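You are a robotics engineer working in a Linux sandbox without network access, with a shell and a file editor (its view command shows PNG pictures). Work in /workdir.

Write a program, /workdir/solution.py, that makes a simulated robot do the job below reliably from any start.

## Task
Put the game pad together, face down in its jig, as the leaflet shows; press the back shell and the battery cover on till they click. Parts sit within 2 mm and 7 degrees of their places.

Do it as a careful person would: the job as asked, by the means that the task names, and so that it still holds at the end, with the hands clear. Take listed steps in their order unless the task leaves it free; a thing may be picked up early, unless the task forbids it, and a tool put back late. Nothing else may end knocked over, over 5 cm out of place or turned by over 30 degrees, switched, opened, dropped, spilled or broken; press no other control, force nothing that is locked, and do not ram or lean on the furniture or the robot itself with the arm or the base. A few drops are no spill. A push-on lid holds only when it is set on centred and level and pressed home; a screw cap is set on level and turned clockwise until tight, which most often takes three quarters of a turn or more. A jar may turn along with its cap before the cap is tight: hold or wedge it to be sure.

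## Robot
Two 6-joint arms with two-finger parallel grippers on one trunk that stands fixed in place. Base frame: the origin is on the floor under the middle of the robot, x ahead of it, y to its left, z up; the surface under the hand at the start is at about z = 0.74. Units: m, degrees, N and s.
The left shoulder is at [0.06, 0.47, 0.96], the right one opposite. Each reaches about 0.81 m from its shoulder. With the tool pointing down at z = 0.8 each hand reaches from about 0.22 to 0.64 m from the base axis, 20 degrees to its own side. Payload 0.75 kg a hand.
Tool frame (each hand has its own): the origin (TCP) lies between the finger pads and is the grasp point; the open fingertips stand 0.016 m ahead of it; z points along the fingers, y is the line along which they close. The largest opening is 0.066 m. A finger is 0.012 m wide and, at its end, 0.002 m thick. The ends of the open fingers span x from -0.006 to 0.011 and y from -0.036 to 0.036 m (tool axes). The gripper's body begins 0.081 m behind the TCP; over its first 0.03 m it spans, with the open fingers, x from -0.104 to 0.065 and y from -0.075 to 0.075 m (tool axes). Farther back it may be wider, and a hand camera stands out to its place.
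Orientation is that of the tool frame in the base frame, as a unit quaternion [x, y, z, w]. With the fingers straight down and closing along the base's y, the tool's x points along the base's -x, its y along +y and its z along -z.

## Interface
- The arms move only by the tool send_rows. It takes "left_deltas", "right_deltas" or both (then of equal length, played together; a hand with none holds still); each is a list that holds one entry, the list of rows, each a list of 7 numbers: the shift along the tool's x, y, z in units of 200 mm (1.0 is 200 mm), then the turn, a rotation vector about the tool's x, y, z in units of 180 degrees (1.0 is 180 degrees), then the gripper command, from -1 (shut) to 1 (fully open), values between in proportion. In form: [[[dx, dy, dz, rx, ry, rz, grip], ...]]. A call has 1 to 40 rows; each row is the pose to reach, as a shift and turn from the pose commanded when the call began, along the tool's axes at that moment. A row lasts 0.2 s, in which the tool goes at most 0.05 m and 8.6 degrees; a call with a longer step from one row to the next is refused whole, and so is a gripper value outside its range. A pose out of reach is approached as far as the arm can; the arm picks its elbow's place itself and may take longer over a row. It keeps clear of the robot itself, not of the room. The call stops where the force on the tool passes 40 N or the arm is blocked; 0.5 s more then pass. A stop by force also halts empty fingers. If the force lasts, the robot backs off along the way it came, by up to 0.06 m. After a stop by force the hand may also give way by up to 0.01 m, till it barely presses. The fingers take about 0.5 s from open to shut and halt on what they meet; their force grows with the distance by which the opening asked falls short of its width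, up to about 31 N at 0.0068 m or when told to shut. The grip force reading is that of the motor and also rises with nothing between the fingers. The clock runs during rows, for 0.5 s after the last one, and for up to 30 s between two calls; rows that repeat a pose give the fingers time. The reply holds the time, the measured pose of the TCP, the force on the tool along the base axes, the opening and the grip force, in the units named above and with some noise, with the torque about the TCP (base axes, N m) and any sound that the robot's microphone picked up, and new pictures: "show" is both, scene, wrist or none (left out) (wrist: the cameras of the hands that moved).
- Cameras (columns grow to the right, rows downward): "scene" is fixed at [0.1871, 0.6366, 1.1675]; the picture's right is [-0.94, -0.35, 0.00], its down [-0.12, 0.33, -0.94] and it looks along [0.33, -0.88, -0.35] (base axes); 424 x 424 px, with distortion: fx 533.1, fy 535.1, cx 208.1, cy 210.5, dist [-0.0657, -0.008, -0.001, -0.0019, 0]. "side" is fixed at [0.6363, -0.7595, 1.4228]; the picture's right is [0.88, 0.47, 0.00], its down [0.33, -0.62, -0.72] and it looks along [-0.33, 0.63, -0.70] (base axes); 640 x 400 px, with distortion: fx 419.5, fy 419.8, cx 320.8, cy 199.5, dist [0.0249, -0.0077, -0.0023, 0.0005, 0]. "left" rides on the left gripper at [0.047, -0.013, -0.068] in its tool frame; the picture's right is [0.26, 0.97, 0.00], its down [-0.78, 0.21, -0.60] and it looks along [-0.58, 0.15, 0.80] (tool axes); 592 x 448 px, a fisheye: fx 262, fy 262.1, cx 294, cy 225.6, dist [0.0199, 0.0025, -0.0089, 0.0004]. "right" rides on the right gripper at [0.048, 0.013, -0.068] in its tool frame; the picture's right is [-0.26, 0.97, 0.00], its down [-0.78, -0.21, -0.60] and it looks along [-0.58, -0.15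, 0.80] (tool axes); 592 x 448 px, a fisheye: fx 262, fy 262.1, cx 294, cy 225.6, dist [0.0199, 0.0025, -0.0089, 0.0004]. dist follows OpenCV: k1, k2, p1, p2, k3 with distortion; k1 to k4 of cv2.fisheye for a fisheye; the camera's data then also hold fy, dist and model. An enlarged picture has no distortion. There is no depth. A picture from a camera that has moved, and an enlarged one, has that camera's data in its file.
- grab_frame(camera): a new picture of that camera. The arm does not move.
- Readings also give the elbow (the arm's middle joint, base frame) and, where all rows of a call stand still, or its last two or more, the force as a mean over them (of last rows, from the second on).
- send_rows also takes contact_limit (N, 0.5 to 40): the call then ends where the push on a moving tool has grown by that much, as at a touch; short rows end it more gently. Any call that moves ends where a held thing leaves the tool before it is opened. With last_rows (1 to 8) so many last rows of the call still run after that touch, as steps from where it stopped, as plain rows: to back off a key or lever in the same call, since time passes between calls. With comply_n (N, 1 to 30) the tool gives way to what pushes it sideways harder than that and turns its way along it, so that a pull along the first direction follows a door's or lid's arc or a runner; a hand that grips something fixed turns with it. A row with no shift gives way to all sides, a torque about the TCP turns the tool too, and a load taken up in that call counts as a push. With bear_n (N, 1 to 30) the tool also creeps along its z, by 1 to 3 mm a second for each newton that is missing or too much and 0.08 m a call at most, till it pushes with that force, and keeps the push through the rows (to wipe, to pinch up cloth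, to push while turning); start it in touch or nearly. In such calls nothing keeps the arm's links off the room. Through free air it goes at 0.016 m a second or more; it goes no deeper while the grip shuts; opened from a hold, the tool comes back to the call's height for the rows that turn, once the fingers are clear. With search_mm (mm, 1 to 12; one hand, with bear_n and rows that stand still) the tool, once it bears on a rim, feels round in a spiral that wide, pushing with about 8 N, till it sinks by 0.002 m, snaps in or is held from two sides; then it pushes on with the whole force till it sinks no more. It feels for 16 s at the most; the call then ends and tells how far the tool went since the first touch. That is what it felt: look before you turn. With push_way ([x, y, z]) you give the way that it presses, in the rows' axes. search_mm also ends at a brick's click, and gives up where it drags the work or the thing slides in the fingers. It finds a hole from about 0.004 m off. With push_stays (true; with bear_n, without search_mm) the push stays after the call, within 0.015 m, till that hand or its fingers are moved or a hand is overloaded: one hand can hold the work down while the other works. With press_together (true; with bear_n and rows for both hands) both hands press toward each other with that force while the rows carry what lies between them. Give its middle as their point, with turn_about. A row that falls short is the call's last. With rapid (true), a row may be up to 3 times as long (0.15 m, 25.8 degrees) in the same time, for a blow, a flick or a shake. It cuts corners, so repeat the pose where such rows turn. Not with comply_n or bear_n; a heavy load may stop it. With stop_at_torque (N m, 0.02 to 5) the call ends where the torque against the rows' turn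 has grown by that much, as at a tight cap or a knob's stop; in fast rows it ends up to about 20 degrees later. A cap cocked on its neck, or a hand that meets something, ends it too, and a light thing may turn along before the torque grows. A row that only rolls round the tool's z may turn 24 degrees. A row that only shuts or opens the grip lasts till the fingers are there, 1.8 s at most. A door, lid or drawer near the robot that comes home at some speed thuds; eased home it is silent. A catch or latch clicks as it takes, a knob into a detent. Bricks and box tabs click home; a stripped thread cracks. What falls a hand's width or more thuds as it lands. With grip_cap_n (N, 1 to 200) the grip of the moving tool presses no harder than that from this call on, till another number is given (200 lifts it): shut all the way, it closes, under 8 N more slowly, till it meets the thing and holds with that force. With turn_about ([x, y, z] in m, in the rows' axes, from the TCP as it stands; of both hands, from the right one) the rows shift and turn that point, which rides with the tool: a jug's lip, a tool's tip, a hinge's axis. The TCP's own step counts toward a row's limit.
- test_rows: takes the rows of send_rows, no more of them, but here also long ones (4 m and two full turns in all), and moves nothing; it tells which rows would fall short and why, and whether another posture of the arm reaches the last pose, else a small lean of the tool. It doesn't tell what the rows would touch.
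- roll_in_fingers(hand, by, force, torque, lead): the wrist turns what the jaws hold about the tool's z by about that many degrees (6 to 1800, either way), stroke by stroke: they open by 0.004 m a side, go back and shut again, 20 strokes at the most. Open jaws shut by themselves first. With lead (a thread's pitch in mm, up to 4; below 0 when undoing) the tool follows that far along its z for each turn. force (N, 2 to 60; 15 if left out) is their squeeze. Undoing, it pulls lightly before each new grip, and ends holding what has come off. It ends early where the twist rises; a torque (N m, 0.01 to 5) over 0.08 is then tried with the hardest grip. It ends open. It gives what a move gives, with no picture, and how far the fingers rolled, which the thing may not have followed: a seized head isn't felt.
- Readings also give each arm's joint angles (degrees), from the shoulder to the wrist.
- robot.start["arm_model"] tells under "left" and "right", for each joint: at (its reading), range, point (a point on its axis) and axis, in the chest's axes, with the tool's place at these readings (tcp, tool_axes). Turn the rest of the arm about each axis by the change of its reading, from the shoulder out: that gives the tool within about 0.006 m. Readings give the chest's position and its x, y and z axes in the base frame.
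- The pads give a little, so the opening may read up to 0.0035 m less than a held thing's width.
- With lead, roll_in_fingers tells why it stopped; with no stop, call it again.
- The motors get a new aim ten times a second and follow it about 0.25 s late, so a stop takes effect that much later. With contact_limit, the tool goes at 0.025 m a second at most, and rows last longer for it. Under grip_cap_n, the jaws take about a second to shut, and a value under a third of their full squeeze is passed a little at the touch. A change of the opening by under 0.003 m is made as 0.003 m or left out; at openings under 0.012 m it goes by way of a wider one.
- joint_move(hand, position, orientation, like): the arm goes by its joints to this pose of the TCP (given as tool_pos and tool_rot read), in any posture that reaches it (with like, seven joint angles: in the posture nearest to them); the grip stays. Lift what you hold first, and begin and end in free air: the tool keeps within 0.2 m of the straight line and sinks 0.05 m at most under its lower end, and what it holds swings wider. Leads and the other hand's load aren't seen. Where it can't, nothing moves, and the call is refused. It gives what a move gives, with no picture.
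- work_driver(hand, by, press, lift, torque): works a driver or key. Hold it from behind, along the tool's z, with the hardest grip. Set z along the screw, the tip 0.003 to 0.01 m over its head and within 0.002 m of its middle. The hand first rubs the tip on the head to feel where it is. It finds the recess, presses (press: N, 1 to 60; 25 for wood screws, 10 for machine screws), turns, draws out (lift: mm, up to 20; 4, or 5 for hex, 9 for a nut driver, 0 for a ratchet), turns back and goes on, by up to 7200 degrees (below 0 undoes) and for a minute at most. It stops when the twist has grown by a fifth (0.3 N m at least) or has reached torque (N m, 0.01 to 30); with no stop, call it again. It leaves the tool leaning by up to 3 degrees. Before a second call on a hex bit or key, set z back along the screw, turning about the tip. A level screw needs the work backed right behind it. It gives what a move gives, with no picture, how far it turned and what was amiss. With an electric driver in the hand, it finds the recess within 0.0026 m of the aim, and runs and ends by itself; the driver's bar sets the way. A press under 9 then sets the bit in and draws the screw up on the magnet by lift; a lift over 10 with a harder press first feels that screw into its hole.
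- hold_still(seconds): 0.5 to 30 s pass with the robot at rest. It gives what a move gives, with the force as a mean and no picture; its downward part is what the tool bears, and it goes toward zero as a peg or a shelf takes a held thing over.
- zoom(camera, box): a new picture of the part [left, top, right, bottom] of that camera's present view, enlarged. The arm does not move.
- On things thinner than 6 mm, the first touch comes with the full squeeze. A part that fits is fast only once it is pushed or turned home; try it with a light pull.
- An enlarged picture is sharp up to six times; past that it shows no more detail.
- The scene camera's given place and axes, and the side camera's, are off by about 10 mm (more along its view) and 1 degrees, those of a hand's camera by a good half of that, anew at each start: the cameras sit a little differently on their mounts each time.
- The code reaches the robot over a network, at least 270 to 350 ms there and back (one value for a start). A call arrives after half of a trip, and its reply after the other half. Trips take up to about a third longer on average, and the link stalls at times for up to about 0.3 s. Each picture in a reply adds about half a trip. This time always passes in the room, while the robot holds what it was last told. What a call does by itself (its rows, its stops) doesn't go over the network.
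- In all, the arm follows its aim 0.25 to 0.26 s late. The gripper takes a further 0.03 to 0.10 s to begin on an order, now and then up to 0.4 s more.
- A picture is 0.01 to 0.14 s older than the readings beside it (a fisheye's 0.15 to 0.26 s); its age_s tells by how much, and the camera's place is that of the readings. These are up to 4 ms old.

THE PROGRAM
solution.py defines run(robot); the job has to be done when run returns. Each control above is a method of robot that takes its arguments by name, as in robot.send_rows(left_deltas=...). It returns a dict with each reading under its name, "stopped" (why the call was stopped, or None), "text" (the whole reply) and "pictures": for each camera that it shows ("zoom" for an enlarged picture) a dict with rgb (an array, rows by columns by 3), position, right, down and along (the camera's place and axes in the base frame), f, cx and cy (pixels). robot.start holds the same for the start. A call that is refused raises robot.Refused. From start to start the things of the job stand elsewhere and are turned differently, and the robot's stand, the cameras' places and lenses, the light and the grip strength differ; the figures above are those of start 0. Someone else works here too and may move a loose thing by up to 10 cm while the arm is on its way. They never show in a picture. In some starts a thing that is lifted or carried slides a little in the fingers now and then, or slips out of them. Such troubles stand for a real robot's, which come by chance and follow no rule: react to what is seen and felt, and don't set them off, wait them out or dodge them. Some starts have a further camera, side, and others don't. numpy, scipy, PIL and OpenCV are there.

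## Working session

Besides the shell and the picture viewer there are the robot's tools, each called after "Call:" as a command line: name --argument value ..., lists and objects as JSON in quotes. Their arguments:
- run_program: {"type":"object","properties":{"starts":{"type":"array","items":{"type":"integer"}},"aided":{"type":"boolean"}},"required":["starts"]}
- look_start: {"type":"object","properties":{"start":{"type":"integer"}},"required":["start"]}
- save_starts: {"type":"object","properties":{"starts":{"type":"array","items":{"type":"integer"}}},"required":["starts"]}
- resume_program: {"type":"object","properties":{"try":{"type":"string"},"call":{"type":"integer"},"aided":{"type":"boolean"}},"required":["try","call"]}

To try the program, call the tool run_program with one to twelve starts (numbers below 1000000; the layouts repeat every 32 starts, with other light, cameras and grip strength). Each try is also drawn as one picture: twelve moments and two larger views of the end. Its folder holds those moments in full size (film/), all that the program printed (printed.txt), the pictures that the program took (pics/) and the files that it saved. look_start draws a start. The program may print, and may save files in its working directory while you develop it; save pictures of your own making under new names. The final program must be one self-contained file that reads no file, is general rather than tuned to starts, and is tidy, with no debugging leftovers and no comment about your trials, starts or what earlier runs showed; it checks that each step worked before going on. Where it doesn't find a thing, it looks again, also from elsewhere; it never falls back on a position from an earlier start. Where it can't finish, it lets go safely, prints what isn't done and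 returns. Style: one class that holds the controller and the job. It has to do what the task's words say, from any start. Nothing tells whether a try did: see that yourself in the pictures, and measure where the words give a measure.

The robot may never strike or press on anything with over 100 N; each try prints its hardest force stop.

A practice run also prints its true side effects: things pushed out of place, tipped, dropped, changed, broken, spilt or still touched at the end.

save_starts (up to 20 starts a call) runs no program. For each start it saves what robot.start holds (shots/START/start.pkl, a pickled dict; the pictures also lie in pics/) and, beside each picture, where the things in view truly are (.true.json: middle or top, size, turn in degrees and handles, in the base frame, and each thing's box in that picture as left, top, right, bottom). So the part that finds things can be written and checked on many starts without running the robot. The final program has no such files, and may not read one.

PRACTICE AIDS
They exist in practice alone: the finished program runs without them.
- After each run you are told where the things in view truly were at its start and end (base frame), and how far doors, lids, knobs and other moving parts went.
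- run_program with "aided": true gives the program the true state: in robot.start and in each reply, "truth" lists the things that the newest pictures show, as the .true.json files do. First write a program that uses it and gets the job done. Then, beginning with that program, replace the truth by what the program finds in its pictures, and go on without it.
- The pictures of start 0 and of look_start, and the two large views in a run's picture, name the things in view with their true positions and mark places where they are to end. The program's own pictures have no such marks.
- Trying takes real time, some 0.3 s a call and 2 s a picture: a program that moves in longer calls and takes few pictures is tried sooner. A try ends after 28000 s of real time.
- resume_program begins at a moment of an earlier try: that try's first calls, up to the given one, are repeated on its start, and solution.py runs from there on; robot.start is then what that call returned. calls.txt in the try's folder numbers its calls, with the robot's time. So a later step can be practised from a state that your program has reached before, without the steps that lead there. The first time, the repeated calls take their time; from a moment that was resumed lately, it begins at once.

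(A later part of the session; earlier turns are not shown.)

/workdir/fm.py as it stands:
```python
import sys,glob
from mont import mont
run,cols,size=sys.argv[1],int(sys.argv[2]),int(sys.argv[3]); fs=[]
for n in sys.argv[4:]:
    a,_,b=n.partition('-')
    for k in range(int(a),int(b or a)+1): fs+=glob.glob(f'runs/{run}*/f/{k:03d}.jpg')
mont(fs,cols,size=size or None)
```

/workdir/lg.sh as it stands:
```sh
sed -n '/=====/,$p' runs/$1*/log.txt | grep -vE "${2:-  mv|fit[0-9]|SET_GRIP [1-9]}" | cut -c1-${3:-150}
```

```bash
cd /workdir && sh lg.sh 018 | head -150; cat runs/018*/printed.txt | head -30
```

```text
 131.7 ===== direction key
 131.7 PLAN direction key [342.8 -74.5 740.1 y-90.0 t0.0] right c3.3 w31 l7.8 tilt25 off [-2.  2.] turn 0 0.1s
 140.0 PLAN direction key [342.3 -74.9 739.7 y-130.7 t0.1] left c3.5 w31 l7.8 tilt30 off [2. 2.] turn 0 0.1s
 176.2 SET_GRIP 0 -> 30.0 11.0
 178.6 STILL_HOLDS True 30.0 in grip [ 0.08  0.31 -0.39 -0.41  0.6  -1.29] [30.7 -132.1 15.0 y-42.5 t0.8]
 178.6 PICK_UP True
 183.9 STILL_HOLDS True 30.0 in grip [-0.1   0.13 -0.25 -0.46  0.62 -1.04] [-44.0 0.1 24.8 y0.3 t0.2]
 192.5 STILL_HOLDS True 30.0 in grip [ 0.12  0.44 -0.44  0.01  0.21  2.54] [-42.4 -0.3 10.4 y3.4 t0.6]
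 200.3 INSERT True
 200.3 MISFIT direction key [-0.32  0.03 -0.12  0.08  0.06  0.01]
 200.3 ===== start strip
 200.3 PLAN start strip [438.6 1.7 740.1 y-90.0 t0.0] left cinf w32 l6.8 tilt0 off [0. 0.] turn 0 0.2s
 212.1 ===== orange button
 212.1 PLAN orange button [398.2 -106.9 740.1 y-45.0 t0.0] right c0.7 w13 l8 tilt15 off [0. 2.] turn 15 0.4s
 216.7 PLAN orange button [398.0 -107.1 740.1 y-45.7 t0.4] right c0.7 w13 l8 tilt15 off [0. 2.] turn 15 0.5s
 247.8 SET_GRIP 0 -> 12.0 10.4
 250.4 STILL_HOLDS True 12.0 in grip [ 0.14 -0.71 -0.16  0.55 -0.12 -1.66] [63.2 -77.3 15.2 y41.5 t0.6]
 250.4 PICK_UP True
 254.3 STILL_HOLDS True 12.0 in grip [ 0.07 -0.92 -0.03  0.3   0.02 -3.61] [31.6 -1.8 22.2 y13.0 t0.6]
 282.3 STILL_HOLDS True 12.0 in grip [ 0.05 -0.97  0.15  0.77  0.06 -4.26] [29.7 0.5 8.6 y14.3 t0.5]
 289.9 INSERT True
 289.9 MISFIT orange button [-0.    0.04  0.32  0.34 -0.11 -0.17]
 289.9 ===== orange button
 289.9 PLAN orange button [359.9 -11.1 740.1 y45.0 t0.0] right c1.0 w13 l8 tilt10 off [1. 0.] turn 150 0.4s
 295.2 PLAN orange button [359.6 -11.9 739.9 y44.2 t0.4] right c1.0 w13 l8 tilt10 off [1. 0.] turn 150 0.4s
 308.2 SET_GRIP 0 -> 12.0 10.0
 310.6 STILL_HOLDS True 12.0 in grip [-0.63 -0.22 -0.13  0.3  -0.17 -1.25] [-35.0 -115.8 14.5 y132.6 t0.6]
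 310.6 PICK_UP True
 314.5 STILL_HOLDS True 12.0 in grip [-0.82 -0.22  0.09  0.37 -0.1  -1.2 ] [40.1 -10.3 25.3 y150.1 t0.2]
 330.1 STILL_HOLDS True 12.0 in grip [-1.39 -0.51  0.18 -1.14  2.68 -2.43] [42.8 -12.6 9.4 y148.6 t3.4]
 337.5 INSERT True
 337.5 MISFIT orange button [-0.06  0.33  0.33  0.09 -0.58 -0.21]
 337.5 ===== cream button
 337.5 PLAN cream button [394.1 30.7 740.1 y0.0 t0.0] right c2.1 w13 l8 tilt20 off [1. 2.] turn 105 0.4s
 342.4 PLAN cream button [395.5 32.9 740.0 y-4.3 t0.4] right c2.2 w13 l8 tilt20 off [1. 2.] turn 105 0.4s
 363.8 SET_GRIP 0 -> 12.0 10.4
 366.2 STILL_HOLDS True 12.0 in grip [-0.1  -0.7   0.23 -0.44 -0.88 -0.66] [-77.5 -78.6 15.8 y84.6 t1.2]
 366.2 PICK_UP True
 370.4 STILL_HOLDS True 12.0 in grip [-0.33 -0.91  0.43 -0.27 -0.6  -1.52] [39.8 12.8 24.1 y104.1 t0.2]
 389.7 STILL_HOLDS True 12.0 in grip [-1.02 -1.96  1.13  0.59 -2.8  -0.1 ] [41.0 13.0 16.0 y106.2 t2.7]
 392.4 STILL_HOLDS True 12.0 in grip [-2.42 -3.78  1.93  1.64 -2.36  1.94] [44.8 11.4 24.6 y108.6 t2.8]
 403.8 STILL_HOLDS True 12.0 in grip [-2.57 -5.38  2.07 -0.04 -2.74  0.43] [40.8 14.0 18.2 y103.5 t1.6]
 406.3 STILL_HOLDS True 12.0 in grip [-3.13 -6.4   1.93  0.78 -1.57  0.2 ] [43.5 11.6 23.0 y103.2 t1.2]
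 425.2 STILL_HOLDS False 12.0 in grip [-3.13 -6.4   1.93  0.78 -1.57  0.2 ] [41.2 13.5 17.5 y105.0 t0.5]
 427.7 STILL_HOLDS False 12.0 in grip [-3.13 -6.4   1.93  0.78 -1.57  0.2 ] [42.8 11.9 22.4 y105.0 t0.1]
 427.7 INSERT False
 439.0 ===== cream button
 439.0 PLAN cream button [487.8 -87.3 762.7 y15.6 t0.2] right c1.7 w13 l8 tilt15 off [1. 1.] turn 60 0.4s
 444.0 PLAN cream button [483.1 -91.1 759.1 y13.9 t0.2] right c1.8 w13 l8 tilt15 off [2. 0.] turn 75 0.4s
 450.8 PICK_UP False
 454.9 SEARCH cream button [483.1 -91.1 759.1 y13.9 t0.2]
 454.9 PLAN cream button [483.1 -91.1 759.1 y13.9 t0.2] right c1.8 w13 l8 tilt15 off [2. 0.] turn 75 0.4s
 462.5 SEARCH cream button [483.1 -91.1 759.1 y13.9 t0.2]
 462.5 PLAN cream button [483.1 -91.1 759.1 y13.9 t0.2] right c1.8 w13 l8 tilt15 off [2. 0.] turn 75 0.4s
 470.3 SEARCH cream button [483.1 -91.1 759.1 y13.9 t0.2]
 470.3 PLAN cream button [483.1 -91.1 759.1 y13.9 t0.2] right c1.8 w13 l8 tilt15 off [2. 0.] turn 75 0.4s
 478.0 SEARCH cream button [483.1 -91.1 759.1 y13.9 t0.2]
 478.0 PLAN cream button [483.1 -91.1 759.1 y13.9 t0.2] right c1.8 w13 l8 tilt15 off [2. 0.] turn 75 0.4s
 485.7 SEARCH cream button [483.1 -91.1 759.1 y13.9 t0.2]
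 485.7 PLAN cream button [483.1 -91.1 759.1 y13.9 t0.2] right c1.8 w13 l8 tilt15 off [2. 0.] turn 75 0.4s
 493.5 SEARCH cream button [483.1 -91.1 759.1 y13.9 t0.2]
 502.8 ===== rubber
 502.8 PLAN rubber [472.3 144.6 753.6 y6.7 t0.0] left c6.2 w44 l-2 tilt25 off [-5.  0.] turn 0 0.1s
 507.2 PLAN rubber [473.0 145.2 754.3 y7.0 t0.1] left c6.2 w44 l-2 tilt25 off [-5.  0.] turn 0 0.1s
 526.7 SET_GRIP 0 -> 43.2 10.7
 529.1 STILL_HOLDS True 43.2 in grip [-0.24  0.05  0.74  2.35 -0.22 -0.06] [-191.2 -0.7 27.7 y96.4 t2.4]
 529.1 PICK_UP True
 536.7 STILL_HOLDS True 43.2 in grip [-0.28  0.04  0.63  2.33 -0.14 -0.15] [-44.2 0.2 35.5 y0.1 t0.4]
 548.2 STILL_HOLDS True 43.2 in grip [-0.35  0.06  0.69  2.33 -0.16 -0.13] [-41.8 0.7 20.7 y-0.0 t0.1]
 555.8 INSERT True
 555.8 MISFIT rubber [-0.09  0.39  0.1   0.14 -0.14  0.1 ]
 555.8 ===== rubber
 555.8 PLAN rubber [461.5 220.2 753.6 y-82.9 t0.0] left c15.2 w44 l-2 tilt10 off [1. 0.] spare [370.0 20.0 740.1 y-45.0 t0.0] 0.3s
 561.5 PLAN rubber [463.4 219.9 754.1 y6.9 t0.2] left c15.0 w44 l-2 tilt10 off [1. 0.] spare [370.0 20.0 740.1 y-45.0 t0.0] 0.3s
 580.7 SET_GRIP 0 -> 43.2 11.2
 583.2 STILL_HOLDS True 43.2 in grip [ 0.51 -0.01  0.13 -0.69  0.09 -0.17] [-264.4 -10.1 29.6 y96.5 t0.9]
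 583.2 PICK_UP True
 588.3 STILL_HOLDS True 43.2 in grip [ 0.52  0.02  0.06 -0.61  0.04 -0.13] [-65.9 -104.5 9.7 y44.3 t0.1]
 598.1 PLAN rubber [370.0 20.0 740.1 y-45.0 t0.0] right c3.8 w44 l0 tilt15 off [-0. -6.] turn 90 0.1s
 608.9 PLAN rubber [370.8 19.5 740.1 y-45.0 t0.1] right c3.8 w44 l0 tilt15 off [-0. -6.] turn 90 0.1s
 628.6 SET_GRIP 0 -> 43.2 11.4
 631.1 STILL_HOLDS True 43.2 in grip [ 0.04 -1.04  0.24 -0.72 -0.83 -0.06] [-65.1 -103.7 15.3 y44.2 t0.9]
 631.1 PICK_UP True
 636.5 STILL_HOLDS True 43.2 in grip [ 0.03 -1.16  0.29 -0.73 -0.77  0.04] [40.7 -0.7 34.1 y90.1 t0.2]
 675.3 STILL_HOLDS True 43.2 in grip [-0.02 -1.15  0.35 -0.39 -0.78  0.07] [40.6 1.4 28.2 y90.4 t0.8]
 678.0 STILL_HOLDS True 43.2 in grip [ 0.01 -1.16  0.36 -0.44 -0.77  0.06] [41.9 -1.3 35.6 y90.1 t0.3]
 694.1 STILL_HOLDS True 43.2 in grip [-0.01 -1.16  0.45  0.05 -0.77  0.09] [39.3 1.2 28.0 y90.0 t1.0]
 696.9 STILL_HOLDS True 43.2 in grip [-0.01 -1.16  0.51  0.13 -0.76  0.08] [40.9 -1.4 35.2 y90.0 t0.6]
 709.2 STILL_HOLDS True 43.2 in grip [-0.01 -1.17  0.58  0.43 -0.78  0.1 ] [38.5 2.9 28.5 y89.8 t1.2]
 712.0 STILL_HOLDS True 43.2 in grip [ 0.   -1.19  0.6   0.42 -0.75  0.09] [41.9 -0.5 36.3 y90.0 t0.3]
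 720.4 STILL_HOLDS True 43.2 in grip [-0.02 -1.25  0.8   0.91 -0.93  0.03] [39.2 0.8 28.3 y90.0 t0.9]
 723.2 STILL_HOLDS True 43.2 in grip [ 0.01 -1.19  0.74  1.01 -0.89  0.03] [40.6 -0.9 36.0 y90.0 t0.6]
 735.5 STILL_HOLDS True 43.2 in grip [ 0.03 -1.22  0.89  1.5  -1.05 -0.05] [38.5 1.6 28.1 y89.8 t1.1]
 738.3 STILL_HOLDS True 43.2 in grip [ 0.03 -1.19  0.87  1.52 -0.95  0.04] [40.4 0.2 34.4 y89.9 t0.7]
 754.5 STILL_HOLDS True 43.2 in grip [ 0.01 -1.26  1.06  2.07 -1.06 -0.07] [39.0 1.1 28.4 y89.7 t1.0]
 757.5 STILL_HOLDS True 43.2 in grip [ 0.03 -1.22  1.02  2.08 -1.02 -0.05] [40.4 0.3 37.6 y90.1 t0.6]
 766.1 STILL_HOLDS True 43.2 in grip [ 0.02 -1.27  1.25  2.87 -1.21 -0.11] [39.2 0.9 28.3 y89.9 t1.3]
 768.9 STILL_HOLDS True 43.2 in grip [ 0.02 -1.28  1.27  2.83 -1.15 -0.07] [41.5 -1.1 34.9 y89.9 t0.6]
 785.3 STILL_HOLDS True 43.2 in grip [ 0.02 -1.29  1.37  3.37 -1.22 -0.12] [40.1 0.7 28.2 y89.9 t0.9]
 788.1 INSERT False
 799.0 ===== board
 799.0 PLAN board [526.6 189.0 753.6 y-82.7 t0.0] left c11.6 w46 l-2 tilt30 off [-32.   0.] turn 0 0.2s
 805.3 PLAN board [529.1 189.8 753.5 y-83.0 t0.1] left c11.5 w46 l-2 tilt30 off [-32.   0.] turn 0 0.2s
 820.6 SET_GRIP 0 -> 45.199999999999996 11.5
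 823.0 STILL_HOLDS True 45.2 in grip [ 0.33 -0.26  0.06  0.03 -0.09 -0.47] [-233.8 55.5 28.4 y5.6 t0.5]
 823.0 PICK_UP True
 827.7 STILL_HOLDS True 45.2 in grip [ 0.28 -0.26  0.46  0.03 -0.7  -0.47] [-2.1 -2.2 33.5 y0.1 t0.2]
 839.7 STILL_HOLDS True 45.2 in grip [-0.14 -0.19  3.88  0.23 -5.97 -0.34] [-0.1 -0.3 28.7 y-0.0 t5.5]
 842.5 STILL_HOLDS True 45.2 in grip [-0.05 -0.21  3.81  0.23 -5.97 -0.35] [0.0 0.9 38.8 y-0.1 t5.3]
 861.6 STILL_HOLDS True 45.2 in grip [ -0.68  -0.17   7.3    0.54 -11.58  -0.28] [-0.4 -0.2 28.9 y0.0 t5.8]
 864.3 STILL_HOLDS True 45.2 in grip [ -0.55  -0.18   7.22   0.45 -11.62  -0.29] [-1.0 -0.8 36.7 y0.1 t5.7]
 879.4 STILL_HOLDS True 45.2 in grip [ -1.4   -0.19  10.32   0.45 -17.15  -0.31] [0.5 1.1 28.9 y0.3 t5.8]
 882.1 STILL_HOLDS True 45.2 in grip [ -1.89  -0.17   9.89   0.22 -16.63  -0.27] [-2.5 -1.2 33.6 y0.4 t4.8]
 894.7 ===== back shell
 894.7 PLAN back shell [404.1 -242.3 740.1 y-11.0 t0.0] right c5.2 w58 l6 tilt15 off [-13.   0.] turn 180 0.0s
 898.2 PLAN back shell [403.2 -242.5 740.2 y-10.9 t0.1] right c5.2 w58 l6 tilt15 off [-13.   0.] turn 180 0.0s
 925.3 SET_GRIP 0 -> 57.5 10.6
 927.8 STILL_HOLDS True 57.5 in grip [ 0.03 -0.01  0.37  0.11 -0.25  0.41] [199.4 -73.1 16.8 y79.1 t0.3]
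 927.8 PICK_UP True
 935.1 STILL_HOLDS True 57.5 in grip [-0.08 -0.02  0.29  0.14 -0.17  0.41] [-0.5 0.8 29.9 y-179.9 t0.5]
 954.2 STILL_HOLDS True 57.5 in grip [-1.36 -0.17 -0.06 -0.13 -0.21  0.49] [-2.0 1.6 24.9 y180.0 t0.9]
 956.8 STILL_HOLDS True 57.5 in grip [-1.37 -0.15 -0.07 -0.16 -0.13  0.41] [1.2 -1.1 30.4 y-179.8 t0.3]
 976.3 STILL_HOLDS True 57.5 in grip [-2.04 -0.08  0.22  0.12  0.08  0.49] [-2.0 1.3 25.2 y-179.9 t0.2]
 979.2 STILL_HOLDS True 57.5 in grip [-2.59  0.05  0.48  0.49  0.23  0.52] [-0.1 0.2 30.8 y180.0 t0.7]
 998.8 STILL_HOLDS True 57.5 in grip [-2.85  0.08  0.47  0.6   0.86  0.38] [-2.5 2.1 25.6 y179.5 t0.3]
1001.4 STILL_HOLDS True 57.5 in grip [-3.16  0.12  0.6   0.81  0.87  0.48] [0.1 -0.6 28.6 y179.8 t0.8]
1016.8 STILL_HOLDS True 57.5 in grip [-3.27  0.14  0.47  0.84  1.61  0.33] [-2.6 2.0 25.4 y179.8 t0.5]
1019.4 STILL_HOLDS True 57.5 in grip [-2.6  -0.01  0.16  0.54  1.43  0.39] [-1.7 1.0 29.9 y179.9 t0.7]
1031.3 STILL_HOLDS True 57.5 in grip [-2.92  0.06  0.35  0.69  1.6   0.34] [-1.7 0.5 24.8 y179.9 t0.1]
1033.9 STILL_HOLDS True 57.5 in grip [-3.27  0.1   0.45  0.75  1.72  0.28] [0.1 -1.0 31.8 y179.6 t0.3]
1045.5 STILL_HOLDS True 57.5 in grip [-3.72  0.19  0.55  1.16  2.34  0.3 ] [-2.7 0.6 25.5 y-179.9 t0.3]
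1048.2 STILL_HOLDS True 57.5 in grip [-3.07  0.09  0.26  0.73  2.21  0.38] [-1.5 0.3 30.3 y-180.0 t0.6]
1063.5 STILL_HOLDS True 57.5 in grip [-3.45  0.19  0.46  1.01  2.36  0.37] [-2.5 0.9 25.4 y179.9 t0.3]
1066.2 STILL_HOLDS True 57.5 in grip [-2.94  0.05  0.17  0.68  2.26  0.32] [-0.6 -1.4 27.7 y-180.0 t0.2]
1078.1 STILL_HOLDS True 57.5 in grip [-3.3   0.09  0.27  0.93  2.66  0.27] [-2.4 1.2 25.2 y179.7 t0.1]
1080.7 INSERT False
1091.6 ===== battery
a pose is beyond the range of a joint
the cream button is not in its place
the cream button is not in its place
the rubber is not in its place
a pose is beyond the range of a joint
the back shell is not in its place
Traceback (most recent call last):
  File "solution.py", line 10, in run
    try: s.install(task)
         ~~~~~~~~~^^^^^^
  File "/workdir/core.py", line 1043, in install
    plan = self.look_at(part, task)
  File "/workdir/core.py", line 935, in look_at
    plan = self.plan(part, task)
  File "/workdir/dev.py", line 55, in _plan
    t=time.time(); p=GamePadAssembler.plan(s,part,task); h=p.grip.hand
                     ~~~~~~~~~~~~~~~~~~~~~^^^^^^^^^^^^^
  File "/workdir/core.py", line 845, in plan
    seats = np.array([self.base_of(task).pose @ task.seat @ flat(yaw=turn) for turn in task.turns])
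                      ~~~~~~~~~~~~^^^^^^
  File "/workdir/core.py", line 870, in base_of
    return next(part for part in [self.shell, *self.fitted] if part.kind == task.base)
StopIteration
```

View /workdir/runs/018_start2/film.png

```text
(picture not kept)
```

```bash
cd /workdir && grep -E "fit[0-9]+ .*(board|back shell|battery|cover|strip)" runs/018*/log.txt runs/017*/log.txt | cut -c1-120 | awk 'NR<=8 || /back shell/ && c++<6 || /strip|battery|cover/'; cat mont.py
```

```text
runs/018_start2/log.txt: 805.3 fit110 v122 board m0.98 t1.00 d [-0.5   2.55 -0.01] [-0.    0.11 -0.29]
runs/018_start2/log.txt: 809.9 fit111 v123 board m0.95 t1.00 d [ 0.19 -0.1   0.17] [ 0.15 -0.    0.02]
runs/018_start2/log.txt: 818.5 fit112 v124 board m0.93 t1.00 d [0.03 0.17 0.03] [ 0.07 -0.01 -0.01]
runs/018_start2/log.txt: 823.0 fit113 v125 board m0.93 t1.00 d [-0.35 -0.26 -0.03] [ 0.02 -0.18 -0.54]
runs/018_start2/log.txt: 827.7 fit114 v126 board m0.91 t1.00 d [-0.22  0.34  1.19] [ 0.08 -0.71  0.01]
runs/018_start2/log.txt: 839.7 fit116 v128 board m0.94 t1.00 d [-0.81 -0.3   3.32] [ 0.23 -5.29  0.09]
runs/018_start2/log.txt: 842.5 fit117 v129 board m0.92 t1.00 d [-0.61 -0.15  0.07] [ 0.03 -0.02 -0.03]
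runs/018_start2/log.txt: 861.6 fit119 v131 board m0.94 t1.00 d [-0.78 -0.13  3.35] [ 0.4  -5.63 -0.07]
runs/018_start2/log.txt: 898.2 fit125 v137 back shell m0.97 t1.00 d [-0.86 -0.32  0.13] [ 0.04 -0.03  0.09]
runs/018_start2/log.txt: 902.5 fit126 v138 back shell m0.95 t1.00 d [-0.12 -0.08  0.15] [-0.01 -0.   -0.02]
runs/018_start2/log.txt: 923.0 fit127 v139 back shell m0.92 t1.00 d [-0.15  0.12  0.07] [-0.04  0.02  0.01]
runs/018_start2/log.txt: 927.8 fit128 v140 back shell m0.92 t1.00 d [ 0.43 -0.46  0.28] [ 0.03 -0.03  0.23]
runs/018_start2/log.txt: 935.1 fit129 v141 back shell m0.91 t1.00 d [1.04 0.15 0.25] [0.06 0.06 0.01]
runs/018_start2/log.txt: 954.2 fit131 v143 back shell m0.90 t0.98 d [ 0.15  0.2  -0.11] [-0.2  -0.05  0.08]
runs/017_start0/log.txt: 138.1 fit14 v24 strip m0.19 t0.00 d [ 0.21 -0.18  0.03] [ 0.03 -0.    1.58]
runs/017_start0/log.txt: 145.5 fit15 v26 strip m0.78 t0.99 d [ 0.5  -1.36 -5.66] [-0.17 -0.16  0.32]
runs/017_start0/log.txt: 149.6 fit16 v27 strip m0.83 t0.86 d [ 0.12  1.57 -2.87] [ 0.52  0.14 -0.01]
runs/017_start0/log.txt: 161.2 fit17 v28 strip m0.74 t0.82 d [ 0.04 -0.16  0.06] [ 0.31 -0.   -0.08]
runs/017_start0/log.txt: 165.6 fit18 v29 strip m0.70 t0.71 d [-0.88  0.91  1.35] [ 0.52 -1.32  0.87]
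runs/017_start0/log.txt: 173.5 fit19 v30 strip m0.79 t0.34 d [-0.1   0.32  0.01] [ 0.29 -0.89 -0.51]
import sys,glob
from PIL import Image, ImageDraw
def mont(fs,cols=3,out='pics/m1.png',size=None):
    ims=[Image.open(f).convert('RGB') if isinstance(f,str) else Image.fromarray(f) for f in fs]
    if size: ims=[i.resize((size,int(i.height*size/i.width)),Image.LANCZOS) for i in ims]
    w=max(i.width for i in ims);h=max(i.height for i in ims)
    W=Image.new('RGB',(w*min(cols,len(ims)),h*((len(ims)+cols-1)//cols)))
    for i,im in enumerate(ims):
        if isinstance(fs[i],str): ImageDraw.Draw(im).text((3,3),fs[i].split('/')[-1][:-4],fill=(255,0,255))
        W.paste(im,((i%cols)*w,(i//cols)*h))
    W.save(out)
if __name__=='__main__':
    run,cols,size=sys.argv[1],int(sys.argv[2]),int(sys.argv[3])
    fs=[]
    for n in sys.argv[4:]:
        a,_,b=n.partition('-')
        for k in range(int(a),int(b or a)+1): fs+=sorted(glob.glob(f'runs/{run}*/pics/{k:03d}_*.png'))
    mont(fs,cols,size=size or None)
```

```bash
cd /workdir && python fm.py 018 3 440 110 111 114 125 129 130
```

```text
(no output)
```

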